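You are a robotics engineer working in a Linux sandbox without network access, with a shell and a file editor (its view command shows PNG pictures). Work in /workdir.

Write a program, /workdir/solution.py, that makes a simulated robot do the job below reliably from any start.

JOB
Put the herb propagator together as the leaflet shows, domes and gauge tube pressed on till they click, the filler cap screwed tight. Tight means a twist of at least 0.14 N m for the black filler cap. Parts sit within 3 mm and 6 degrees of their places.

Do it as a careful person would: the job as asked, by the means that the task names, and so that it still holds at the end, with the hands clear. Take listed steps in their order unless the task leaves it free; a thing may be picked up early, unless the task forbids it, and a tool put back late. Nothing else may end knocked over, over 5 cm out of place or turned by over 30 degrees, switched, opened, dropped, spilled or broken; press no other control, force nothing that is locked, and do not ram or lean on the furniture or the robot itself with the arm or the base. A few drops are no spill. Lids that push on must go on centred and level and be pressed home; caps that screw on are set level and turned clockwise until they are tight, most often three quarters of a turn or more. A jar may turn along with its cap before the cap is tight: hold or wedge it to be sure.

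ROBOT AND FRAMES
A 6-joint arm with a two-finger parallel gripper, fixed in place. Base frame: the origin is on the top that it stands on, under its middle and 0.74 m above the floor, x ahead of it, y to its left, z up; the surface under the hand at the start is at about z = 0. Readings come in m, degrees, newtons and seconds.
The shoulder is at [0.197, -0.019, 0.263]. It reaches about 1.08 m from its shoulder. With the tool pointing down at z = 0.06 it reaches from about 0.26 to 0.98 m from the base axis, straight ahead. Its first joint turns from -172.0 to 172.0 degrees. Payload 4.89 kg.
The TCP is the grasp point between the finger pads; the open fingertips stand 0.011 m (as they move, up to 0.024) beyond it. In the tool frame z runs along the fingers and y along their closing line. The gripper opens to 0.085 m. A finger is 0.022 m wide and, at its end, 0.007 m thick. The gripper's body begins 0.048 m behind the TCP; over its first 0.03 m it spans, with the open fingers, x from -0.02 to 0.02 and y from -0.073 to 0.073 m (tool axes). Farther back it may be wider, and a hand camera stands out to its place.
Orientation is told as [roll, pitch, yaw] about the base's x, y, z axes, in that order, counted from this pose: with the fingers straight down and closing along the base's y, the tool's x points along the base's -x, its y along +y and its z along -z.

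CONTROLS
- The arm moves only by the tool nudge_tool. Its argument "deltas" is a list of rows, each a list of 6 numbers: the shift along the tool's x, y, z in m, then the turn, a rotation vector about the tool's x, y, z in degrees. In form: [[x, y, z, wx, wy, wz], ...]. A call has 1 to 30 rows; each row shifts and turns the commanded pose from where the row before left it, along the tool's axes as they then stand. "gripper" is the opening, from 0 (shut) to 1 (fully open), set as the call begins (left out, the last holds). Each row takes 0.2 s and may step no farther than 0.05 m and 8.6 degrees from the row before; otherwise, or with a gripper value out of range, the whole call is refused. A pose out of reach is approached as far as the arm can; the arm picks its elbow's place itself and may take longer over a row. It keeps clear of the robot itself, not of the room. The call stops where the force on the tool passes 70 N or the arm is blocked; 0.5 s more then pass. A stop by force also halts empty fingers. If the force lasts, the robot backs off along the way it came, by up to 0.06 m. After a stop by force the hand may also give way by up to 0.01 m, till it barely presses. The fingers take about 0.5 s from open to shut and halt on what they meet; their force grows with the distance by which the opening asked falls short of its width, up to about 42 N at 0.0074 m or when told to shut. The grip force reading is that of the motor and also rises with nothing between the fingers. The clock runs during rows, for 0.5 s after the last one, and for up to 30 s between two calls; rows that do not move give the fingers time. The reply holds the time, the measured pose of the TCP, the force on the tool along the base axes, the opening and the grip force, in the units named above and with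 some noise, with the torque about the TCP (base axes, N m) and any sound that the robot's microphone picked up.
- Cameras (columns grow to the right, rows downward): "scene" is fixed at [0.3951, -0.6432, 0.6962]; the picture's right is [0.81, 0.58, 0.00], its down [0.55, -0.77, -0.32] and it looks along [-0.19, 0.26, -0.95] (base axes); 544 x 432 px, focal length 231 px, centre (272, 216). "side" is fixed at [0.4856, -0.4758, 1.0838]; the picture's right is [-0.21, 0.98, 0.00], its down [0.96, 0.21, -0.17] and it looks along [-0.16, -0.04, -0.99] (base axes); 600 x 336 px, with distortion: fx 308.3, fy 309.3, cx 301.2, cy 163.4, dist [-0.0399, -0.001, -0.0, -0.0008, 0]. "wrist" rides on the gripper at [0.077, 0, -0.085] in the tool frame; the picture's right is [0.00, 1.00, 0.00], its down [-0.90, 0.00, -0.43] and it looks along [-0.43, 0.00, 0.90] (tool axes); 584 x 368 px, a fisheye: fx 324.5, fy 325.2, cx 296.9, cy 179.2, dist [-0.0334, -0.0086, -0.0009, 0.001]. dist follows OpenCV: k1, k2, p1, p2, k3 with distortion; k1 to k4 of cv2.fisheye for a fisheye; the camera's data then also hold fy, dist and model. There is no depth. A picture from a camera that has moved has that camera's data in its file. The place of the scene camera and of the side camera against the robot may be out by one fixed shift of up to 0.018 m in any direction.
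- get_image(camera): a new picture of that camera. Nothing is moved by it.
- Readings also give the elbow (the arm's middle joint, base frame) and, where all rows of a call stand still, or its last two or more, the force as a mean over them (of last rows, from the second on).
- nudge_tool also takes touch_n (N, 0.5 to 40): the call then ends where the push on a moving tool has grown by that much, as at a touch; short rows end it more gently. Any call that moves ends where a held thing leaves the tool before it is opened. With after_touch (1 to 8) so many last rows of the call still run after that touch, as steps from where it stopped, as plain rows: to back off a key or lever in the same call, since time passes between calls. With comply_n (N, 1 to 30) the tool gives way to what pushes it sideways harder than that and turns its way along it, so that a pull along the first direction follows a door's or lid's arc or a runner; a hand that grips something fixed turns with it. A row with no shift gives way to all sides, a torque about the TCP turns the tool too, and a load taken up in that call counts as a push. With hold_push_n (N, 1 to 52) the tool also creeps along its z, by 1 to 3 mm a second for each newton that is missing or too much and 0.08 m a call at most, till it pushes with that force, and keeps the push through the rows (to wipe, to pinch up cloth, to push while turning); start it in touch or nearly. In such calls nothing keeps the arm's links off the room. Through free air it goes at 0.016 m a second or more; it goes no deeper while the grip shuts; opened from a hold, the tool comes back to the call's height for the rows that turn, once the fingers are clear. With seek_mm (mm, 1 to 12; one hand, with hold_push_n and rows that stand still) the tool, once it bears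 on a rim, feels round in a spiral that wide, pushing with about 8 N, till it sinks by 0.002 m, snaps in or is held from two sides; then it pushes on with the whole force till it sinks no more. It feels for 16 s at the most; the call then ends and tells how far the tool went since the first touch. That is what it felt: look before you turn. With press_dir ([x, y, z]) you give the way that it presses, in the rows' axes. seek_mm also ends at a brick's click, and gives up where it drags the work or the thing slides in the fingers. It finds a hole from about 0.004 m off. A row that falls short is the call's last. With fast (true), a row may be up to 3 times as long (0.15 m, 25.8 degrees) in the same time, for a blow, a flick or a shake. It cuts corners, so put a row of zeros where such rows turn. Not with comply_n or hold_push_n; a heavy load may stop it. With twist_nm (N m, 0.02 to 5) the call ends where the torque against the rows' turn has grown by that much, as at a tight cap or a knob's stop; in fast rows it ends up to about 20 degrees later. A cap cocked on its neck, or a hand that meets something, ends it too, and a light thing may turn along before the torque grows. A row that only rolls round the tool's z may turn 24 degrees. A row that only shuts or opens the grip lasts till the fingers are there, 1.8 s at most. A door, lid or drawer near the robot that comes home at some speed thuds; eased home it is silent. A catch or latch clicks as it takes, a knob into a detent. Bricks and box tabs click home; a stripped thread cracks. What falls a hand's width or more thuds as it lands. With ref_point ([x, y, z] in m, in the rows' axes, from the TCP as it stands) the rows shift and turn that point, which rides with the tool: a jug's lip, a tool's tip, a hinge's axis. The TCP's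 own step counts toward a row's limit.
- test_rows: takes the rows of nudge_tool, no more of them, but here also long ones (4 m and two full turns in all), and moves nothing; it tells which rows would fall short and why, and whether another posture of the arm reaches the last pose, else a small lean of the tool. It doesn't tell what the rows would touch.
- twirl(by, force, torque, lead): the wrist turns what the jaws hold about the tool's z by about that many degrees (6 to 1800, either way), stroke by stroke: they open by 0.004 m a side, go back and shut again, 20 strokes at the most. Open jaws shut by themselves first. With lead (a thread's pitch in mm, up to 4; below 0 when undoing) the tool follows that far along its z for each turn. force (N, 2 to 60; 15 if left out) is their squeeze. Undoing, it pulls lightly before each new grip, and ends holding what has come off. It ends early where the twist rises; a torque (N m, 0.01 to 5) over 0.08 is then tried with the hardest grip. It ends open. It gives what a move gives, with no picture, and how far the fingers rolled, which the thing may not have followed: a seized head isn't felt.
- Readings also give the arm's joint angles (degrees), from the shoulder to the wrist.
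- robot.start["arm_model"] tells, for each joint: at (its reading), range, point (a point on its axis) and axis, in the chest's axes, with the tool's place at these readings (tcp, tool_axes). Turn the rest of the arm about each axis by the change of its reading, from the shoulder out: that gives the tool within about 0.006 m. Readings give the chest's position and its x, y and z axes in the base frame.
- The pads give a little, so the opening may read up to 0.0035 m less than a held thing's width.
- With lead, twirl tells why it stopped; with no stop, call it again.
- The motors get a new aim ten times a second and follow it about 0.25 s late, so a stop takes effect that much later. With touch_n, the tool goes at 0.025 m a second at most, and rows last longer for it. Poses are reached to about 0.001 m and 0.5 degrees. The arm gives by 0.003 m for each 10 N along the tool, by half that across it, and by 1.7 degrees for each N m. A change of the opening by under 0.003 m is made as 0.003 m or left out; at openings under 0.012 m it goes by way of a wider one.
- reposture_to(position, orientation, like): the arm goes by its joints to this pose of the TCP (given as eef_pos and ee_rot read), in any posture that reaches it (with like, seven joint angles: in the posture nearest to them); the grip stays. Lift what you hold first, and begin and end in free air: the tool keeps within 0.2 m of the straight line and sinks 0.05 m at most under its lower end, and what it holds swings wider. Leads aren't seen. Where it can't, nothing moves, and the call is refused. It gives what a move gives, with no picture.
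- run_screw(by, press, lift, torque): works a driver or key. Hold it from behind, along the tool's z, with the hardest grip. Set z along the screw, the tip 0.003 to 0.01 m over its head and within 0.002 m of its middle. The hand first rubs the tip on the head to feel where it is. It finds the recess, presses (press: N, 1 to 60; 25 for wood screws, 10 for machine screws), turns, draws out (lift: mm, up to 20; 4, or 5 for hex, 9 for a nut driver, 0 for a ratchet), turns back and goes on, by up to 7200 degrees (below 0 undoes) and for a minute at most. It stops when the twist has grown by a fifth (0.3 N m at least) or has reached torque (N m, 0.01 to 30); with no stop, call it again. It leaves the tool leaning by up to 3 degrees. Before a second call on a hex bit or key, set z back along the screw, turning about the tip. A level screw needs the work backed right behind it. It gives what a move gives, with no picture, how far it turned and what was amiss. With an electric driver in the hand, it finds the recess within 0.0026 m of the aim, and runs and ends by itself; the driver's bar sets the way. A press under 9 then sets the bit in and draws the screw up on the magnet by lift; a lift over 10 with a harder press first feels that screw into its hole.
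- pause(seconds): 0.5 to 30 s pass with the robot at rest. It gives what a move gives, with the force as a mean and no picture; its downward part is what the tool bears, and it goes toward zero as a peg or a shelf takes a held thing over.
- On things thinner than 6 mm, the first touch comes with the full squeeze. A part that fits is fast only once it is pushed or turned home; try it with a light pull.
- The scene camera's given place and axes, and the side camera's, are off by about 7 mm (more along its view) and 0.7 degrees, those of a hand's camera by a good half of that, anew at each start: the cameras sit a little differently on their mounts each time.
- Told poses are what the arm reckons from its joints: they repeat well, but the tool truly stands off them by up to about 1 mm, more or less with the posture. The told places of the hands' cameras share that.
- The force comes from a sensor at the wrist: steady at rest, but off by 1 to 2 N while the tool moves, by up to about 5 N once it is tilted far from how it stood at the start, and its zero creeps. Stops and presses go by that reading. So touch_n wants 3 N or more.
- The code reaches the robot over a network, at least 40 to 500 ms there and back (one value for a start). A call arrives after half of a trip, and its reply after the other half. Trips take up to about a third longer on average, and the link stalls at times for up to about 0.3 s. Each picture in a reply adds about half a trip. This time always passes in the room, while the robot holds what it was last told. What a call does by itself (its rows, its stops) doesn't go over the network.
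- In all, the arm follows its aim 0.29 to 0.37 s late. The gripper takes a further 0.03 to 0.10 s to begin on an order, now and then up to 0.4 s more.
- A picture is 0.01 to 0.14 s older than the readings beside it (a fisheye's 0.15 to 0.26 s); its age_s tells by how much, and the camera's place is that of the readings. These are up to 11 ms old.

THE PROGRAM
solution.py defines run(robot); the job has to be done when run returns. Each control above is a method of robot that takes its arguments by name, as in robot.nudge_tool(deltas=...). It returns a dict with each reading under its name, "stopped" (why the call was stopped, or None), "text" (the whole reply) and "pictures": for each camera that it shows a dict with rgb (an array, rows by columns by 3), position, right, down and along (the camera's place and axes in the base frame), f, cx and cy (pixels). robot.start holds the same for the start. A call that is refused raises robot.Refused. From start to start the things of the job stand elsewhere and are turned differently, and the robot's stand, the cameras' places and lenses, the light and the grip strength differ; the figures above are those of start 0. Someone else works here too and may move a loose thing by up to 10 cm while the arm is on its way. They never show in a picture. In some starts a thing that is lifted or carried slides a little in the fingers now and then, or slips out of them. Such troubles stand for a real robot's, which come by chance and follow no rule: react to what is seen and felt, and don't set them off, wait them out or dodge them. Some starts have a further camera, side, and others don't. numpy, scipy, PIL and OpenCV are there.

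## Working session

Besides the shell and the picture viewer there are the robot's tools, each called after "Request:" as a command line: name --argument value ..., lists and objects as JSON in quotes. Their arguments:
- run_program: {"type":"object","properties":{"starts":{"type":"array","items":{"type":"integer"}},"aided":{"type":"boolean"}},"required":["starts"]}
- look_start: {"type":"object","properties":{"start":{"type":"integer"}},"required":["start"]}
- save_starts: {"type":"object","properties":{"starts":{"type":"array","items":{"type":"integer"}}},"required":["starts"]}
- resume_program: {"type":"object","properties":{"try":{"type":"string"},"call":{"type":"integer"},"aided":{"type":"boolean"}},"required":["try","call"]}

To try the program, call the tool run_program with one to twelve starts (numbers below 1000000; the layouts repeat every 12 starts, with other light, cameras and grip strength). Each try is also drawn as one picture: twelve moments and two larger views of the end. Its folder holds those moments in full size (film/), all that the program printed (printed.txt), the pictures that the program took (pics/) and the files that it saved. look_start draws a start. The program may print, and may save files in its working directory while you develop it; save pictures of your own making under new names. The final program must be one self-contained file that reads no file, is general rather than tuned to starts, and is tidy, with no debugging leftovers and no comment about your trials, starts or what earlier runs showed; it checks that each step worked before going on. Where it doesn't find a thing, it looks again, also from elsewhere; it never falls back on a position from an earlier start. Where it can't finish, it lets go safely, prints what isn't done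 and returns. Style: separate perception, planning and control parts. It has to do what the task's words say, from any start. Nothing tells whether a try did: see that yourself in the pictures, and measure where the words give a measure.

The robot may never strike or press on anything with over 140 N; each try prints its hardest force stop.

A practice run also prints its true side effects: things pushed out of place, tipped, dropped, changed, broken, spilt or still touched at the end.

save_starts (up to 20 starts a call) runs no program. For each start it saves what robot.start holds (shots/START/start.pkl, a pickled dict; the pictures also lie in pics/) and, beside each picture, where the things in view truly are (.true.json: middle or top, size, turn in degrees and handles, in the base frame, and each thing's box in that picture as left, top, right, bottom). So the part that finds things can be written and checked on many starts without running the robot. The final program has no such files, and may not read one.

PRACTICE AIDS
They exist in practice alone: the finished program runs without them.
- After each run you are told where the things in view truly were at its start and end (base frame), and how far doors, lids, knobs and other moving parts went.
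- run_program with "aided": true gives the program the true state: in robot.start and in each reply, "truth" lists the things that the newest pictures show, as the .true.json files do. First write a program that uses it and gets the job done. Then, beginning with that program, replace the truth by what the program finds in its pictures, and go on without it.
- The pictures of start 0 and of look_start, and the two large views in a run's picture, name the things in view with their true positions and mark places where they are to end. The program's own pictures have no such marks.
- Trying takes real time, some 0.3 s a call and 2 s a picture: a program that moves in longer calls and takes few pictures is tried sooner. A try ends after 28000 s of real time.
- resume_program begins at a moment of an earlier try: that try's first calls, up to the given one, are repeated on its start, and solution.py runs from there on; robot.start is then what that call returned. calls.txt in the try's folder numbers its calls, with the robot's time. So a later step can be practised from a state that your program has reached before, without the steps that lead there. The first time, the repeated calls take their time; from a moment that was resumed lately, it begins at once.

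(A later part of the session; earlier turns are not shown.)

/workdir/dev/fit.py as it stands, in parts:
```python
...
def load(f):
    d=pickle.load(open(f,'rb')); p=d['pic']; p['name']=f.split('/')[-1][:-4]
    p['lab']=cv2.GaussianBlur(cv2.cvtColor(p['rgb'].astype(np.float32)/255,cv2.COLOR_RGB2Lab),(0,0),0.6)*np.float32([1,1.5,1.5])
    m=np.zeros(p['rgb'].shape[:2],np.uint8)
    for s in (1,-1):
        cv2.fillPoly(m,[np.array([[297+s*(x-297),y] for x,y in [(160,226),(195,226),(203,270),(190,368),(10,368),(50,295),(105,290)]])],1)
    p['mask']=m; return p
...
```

View /workdir/dev/a.png

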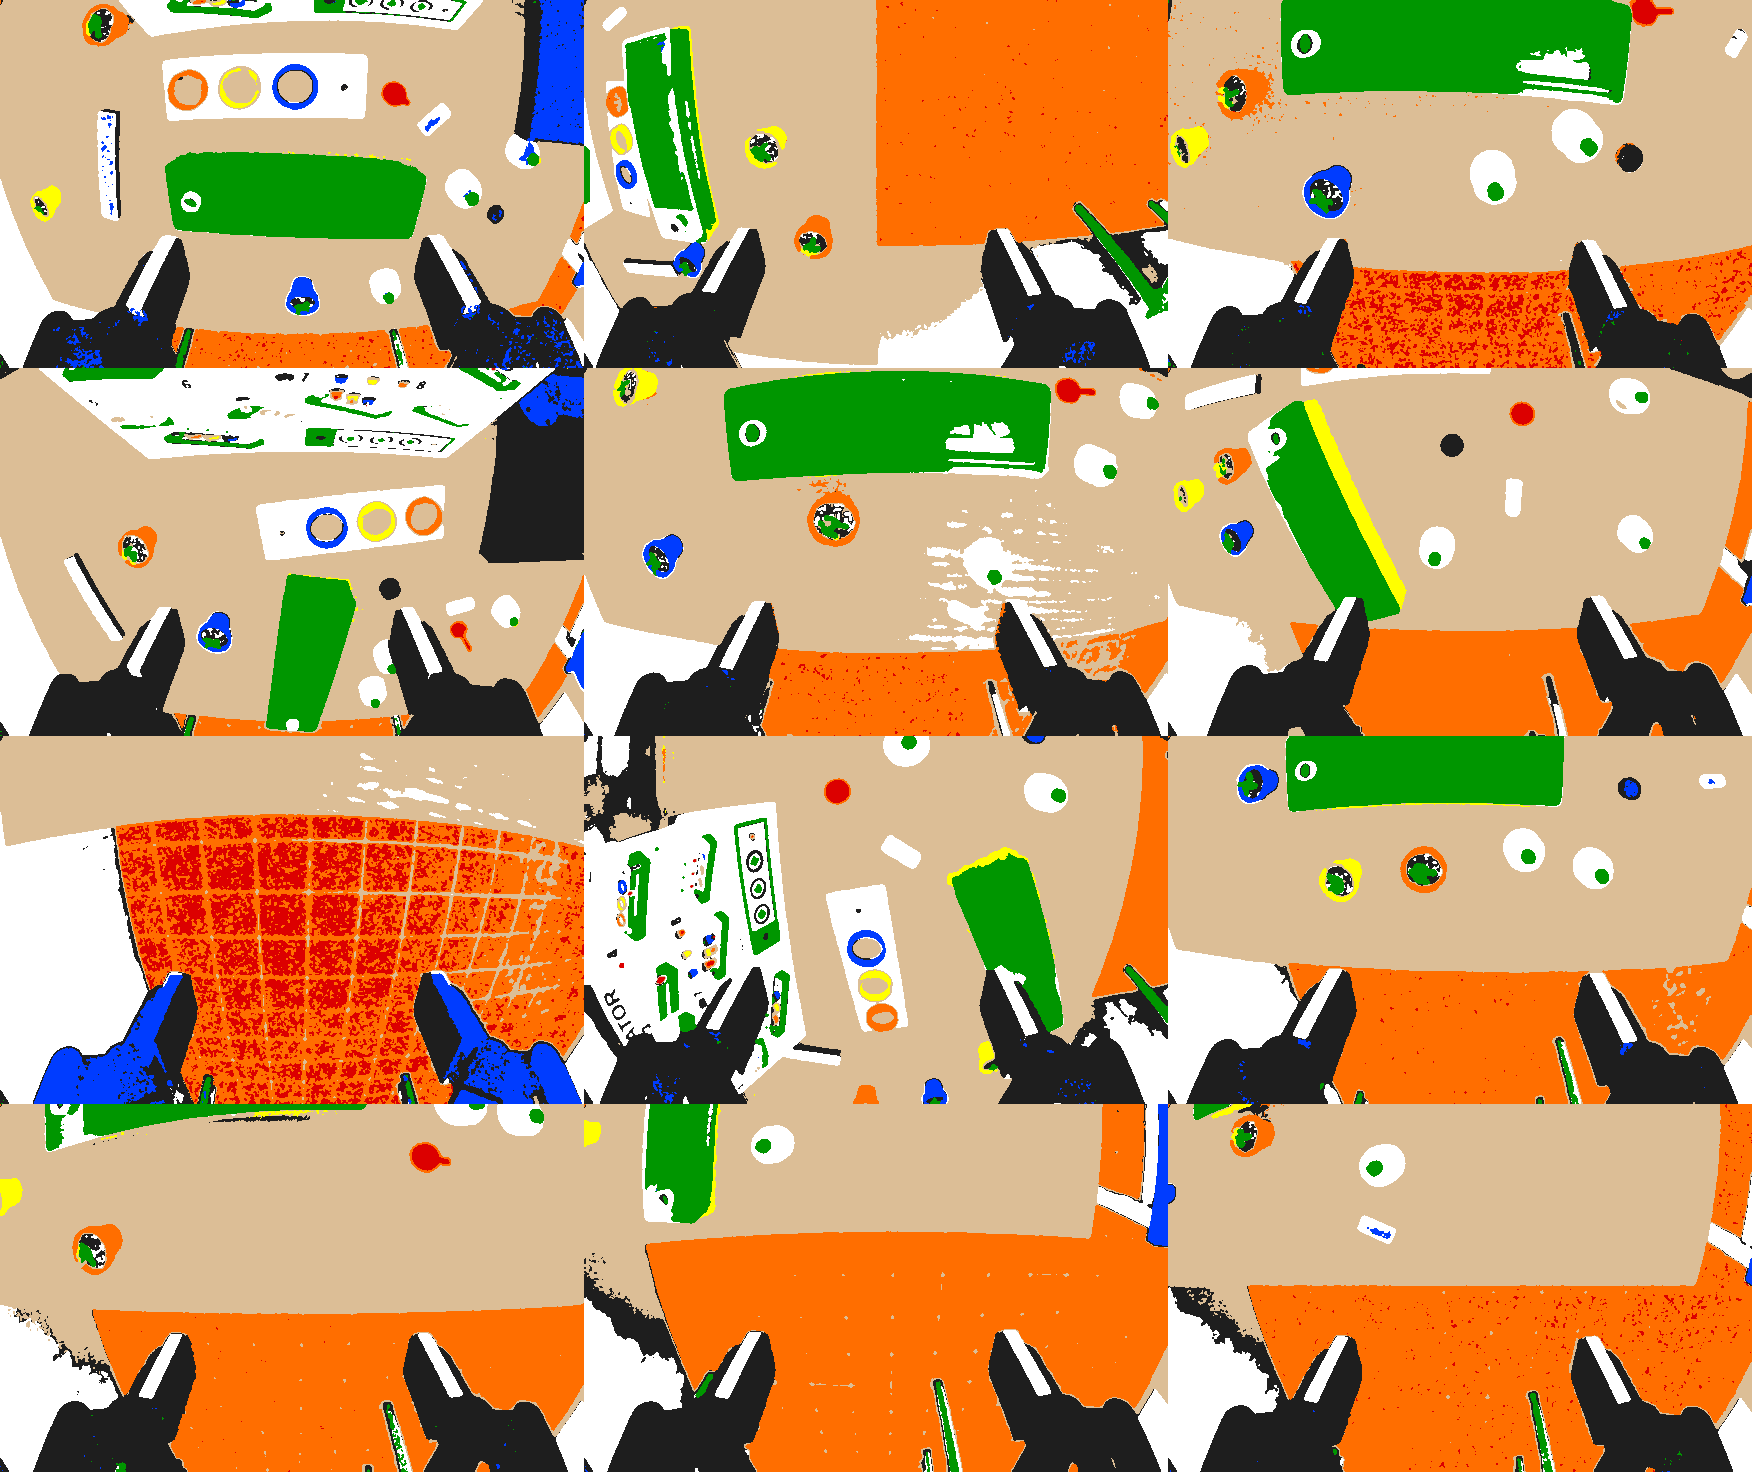

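```bash
cd /workdir; python3 - <<'E'
import json,glob,os,pickle
for s in sorted(map(int,os.listdir('shots')),key=lambda s:(s%12,s)):
    if not os.path.exists(f'shots/{s}/start.pkl'): continue
    T={t['name']:t for f in glob.glob(f'shots/{s}/pics/*.true.json') for t in json.load(open(f))['things']}
    d=pickle.load(open(f'shots/{s}/start.pkl','rb'))
    print(s%12,s,T['green herb trough']['centre'][:2],T['green herb trough']['yaw'],T['black filler cap']['centre'][:2],T['yellow thyme pot']['centre'][:2],d['eef_pos'],d['ee_rot'][2],list(d['pictures']),d['pictures']['wrist']['rgb'].shape[:2],d['pictures']['wrist']['f'])
E
```

```text
0 0 [0.265, -0.516] 87.0 [0.32, -0.159] [0.285, -0.979] [0.1245, -0.5124, 0.3476] -0.1 ['scene', 'wrist', 'side'] (368, 584) 324.5
0 12 [0.265, -0.516] 87.0 [0.32, -0.159] [0.285, -0.979] [0.3379, -0.3192, 0.2643] 0.0 ['scene', 'wrist', 'side'] (368, 584) 324.5
0 24 [0.264, -0.516] 87.0 [0.319, -0.159] [0.285, -0.979] [0.4733, -0.2156, 0.3398] 0.0 ['scene', 'wrist', 'side'] (368, 584) 324.5
1 1 [0.569, -0.219] 179.0 [0.328, -0.137] [0.583, -0.036] [0.5126, 0.1182, 0.3565] 0.0 ['scene', 'wrist', 'side'] (368, 584) 324.5
1 13 [0.569, -0.219] 179.0 [0.328, -0.137] [0.583, -0.036] [0.4107, -0.2703, 0.3545] 0.0 ['scene', 'wrist', 'side'] (368, 584) 324.5
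2 2 [0.145, 0.555] 88.0 [0.277, 0.777] [0.247, 0.161] [0.2223, 0.568, 0.2715] 0.0 ['scene', 'wrist', 'side'] (368, 584) 324.5
2 14 [0.145, 0.555] 88.0 [0.277, 0.777] [0.247, 0.161] [0.4847, 0.4241, 0.3265] 0.0 ['scene', 'wrist', 'side'] (368, 584) 324.5
2 26 [0.145, 0.555] 88.0 [0.277, 0.777] [0.247, 0.161] [0.0731, 0.6249, 0.3384] 0.0 ['scene', 'wrist', 'side'] (368, 584) 324.5
3 3 [0.395, -0.462] 172.0 [0.244, -0.323] [0.376, -0.715] [0.0518, -0.4753, 0.3417] 0.0 ['scene', 'wrist', 'side'] (368, 584) 324.5
3 15 [0.395, -0.462] 172.0 [0.244, -0.323] [0.376, -0.715] [0.4684, -0.3579, 0.2647] 0.0 ['scene', 'wrist', 'side'] (368, 584) 324.5
3 27 [0.394, -0.462] 172.0 [0.243, -0.323] [0.375, -0.715] [0.5575, -0.179, 0.3606] -0.1 ['scene', 'wrist', 'side'] (368, 584) 324.5
4 4 [0.551, -0.137] -179.0 [0.229, -0.025] [0.934, -0.074] [0.5212, 0.1298, 0.3552] 0.1 ['scene', 'wrist', 'side'] (368, 584) 324.5
5 5 [0.4, -0.625] 148.0 [0.237, -0.404] [0.459, -0.928] [0.3572, -0.4456, 0.2928] 0.0 ['scene', 'wrist', 'side'] (368, 584) 324.5
5 17 [0.4, -0.625] 148.0 [0.237, -0.404] [0.459, -0.928] [-0.0151, -0.5419, 0.3187] 0.0 ['scene', 'wrist', 'side'] (368, 584) 324.5
5 29 [0.4, -0.625] 148.0 [0.237, -0.404] [0.459, -0.928] [0.1094, -0.5644, 0.2637] 0.0 ['scene', 'wrist', 'side'] (368, 584) 324.5
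6 6 [0.548, -0.108] -152.0 [0.201, -0.122] [0.778, -0.105] [0.2284, -0.4224, 0.3409] 0.0 ['scene', 'wrist', 'side'] (368, 584) 324.5
6 18 [0.548, -0.108] -152.0 [0.201, -0.122] [0.778, -0.105] [0.3511, -0.3294, 0.342] 0.0 ['scene', 'wrist', 'side'] (368, 584) 324.5
6 30 [0.548, -0.108] -152.0 [0.201, -0.122] [0.778, -0.105] [0.4702, -0.1421, 0.3272] 0.0 ['scene', 'wrist', 'side'] (368, 584) 324.5
7 7 [0.259, -0.523] 91.0 [0.109, -0.306] [0.168, -0.86] [0.3153, -0.528, 0.2975] 0.0 ['scene', 'wrist', 'side'] (368, 584) 324.5
7 19 [0.259, -0.523] 91.0 [0.109, -0.306] [0.168, -0.86] [0.1313, -0.5112, 0.3081] 0.0 ['scene', 'wrist', 'side'] (368, 584) 324.5
7 31 [0.259, -0.523] 91.0 [0.109, -0.306] [0.168, -0.86] [0.4838, -0.2875, 0.3368] 0.0 ['scene', 'wrist', 'side'] (368, 584) 324.5
8 8 [0.215, -0.536] 136.0 [-0.047, -0.316] [0.415, -0.723] [0.2674, -0.3889, 0.3363] 0.0 ['scene', 'wrist', 'side'] (368, 584) 324.5
8 20 [0.215, -0.536] 136.0 [-0.047, -0.316] [0.414, -0.723] [0.0445, -0.5772, 0.278] -0.1 ['scene', 'wrist', 'side'] (368, 584) 324.5
8 32 [0.215, -0.536] 136.0 [-0.047, -0.316] [0.414, -0.723] [0.4725, -0.1746, 0.2897] 0.0 ['scene', 'wrist', 'side'] (368, 584) 324.5
9 9 [0.285, -0.52] 90.0 [0.303, -0.227] [0.44, -0.632] [0.396, -0.4158, 0.3385] 0.1 ['scene', 'wrist', 'side'] (368, 584) 324.5
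9 21 [0.285, -0.52] 90.0 [0.303, -0.227] [0.44, -0.632] [0.3777, -0.4581, 0.3595] 0.0 ['scene', 'wrist', 'side'] (368, 584) 324.5
9 33 [0.285, -0.52] 90.0 [0.303, -0.227] [0.44, -0.632] [0.5008, -0.173, 0.2608] 0.0 ['scene', 'wrist', 'side'] (368, 584) 324.5
10 10 [0.385, -0.563] 20.0 [0.288, -0.374] [0.32, -0.873] [0.3071, -0.3536, 0.3638] 0.0 ['scene', 'wrist', 'side'] (368, 584) 324.5
10 22 [0.385, -0.563] 20.0 [0.288, -0.374] [0.32, -0.873] [0.0248, -0.4727, 0.299] 0.5 ['scene', 'wrist', 'side'] (368, 584) 324.5
11 11 [0.324, -0.514] 91.0 [0.165, -0.282] [0.417, -0.827] [0.2361, -0.4444, 0.3016] 0.0 ['scene', 'wrist', 'side'] (368, 584) 324.5
11 23 [0.324, -0.514] 91.0 [0.164, -0.282] [0.416, -0.827] [0.4796, -0.4, 0.2639] 0.0 ['scene', 'wrist', 'side'] (368, 584) 324.5
```

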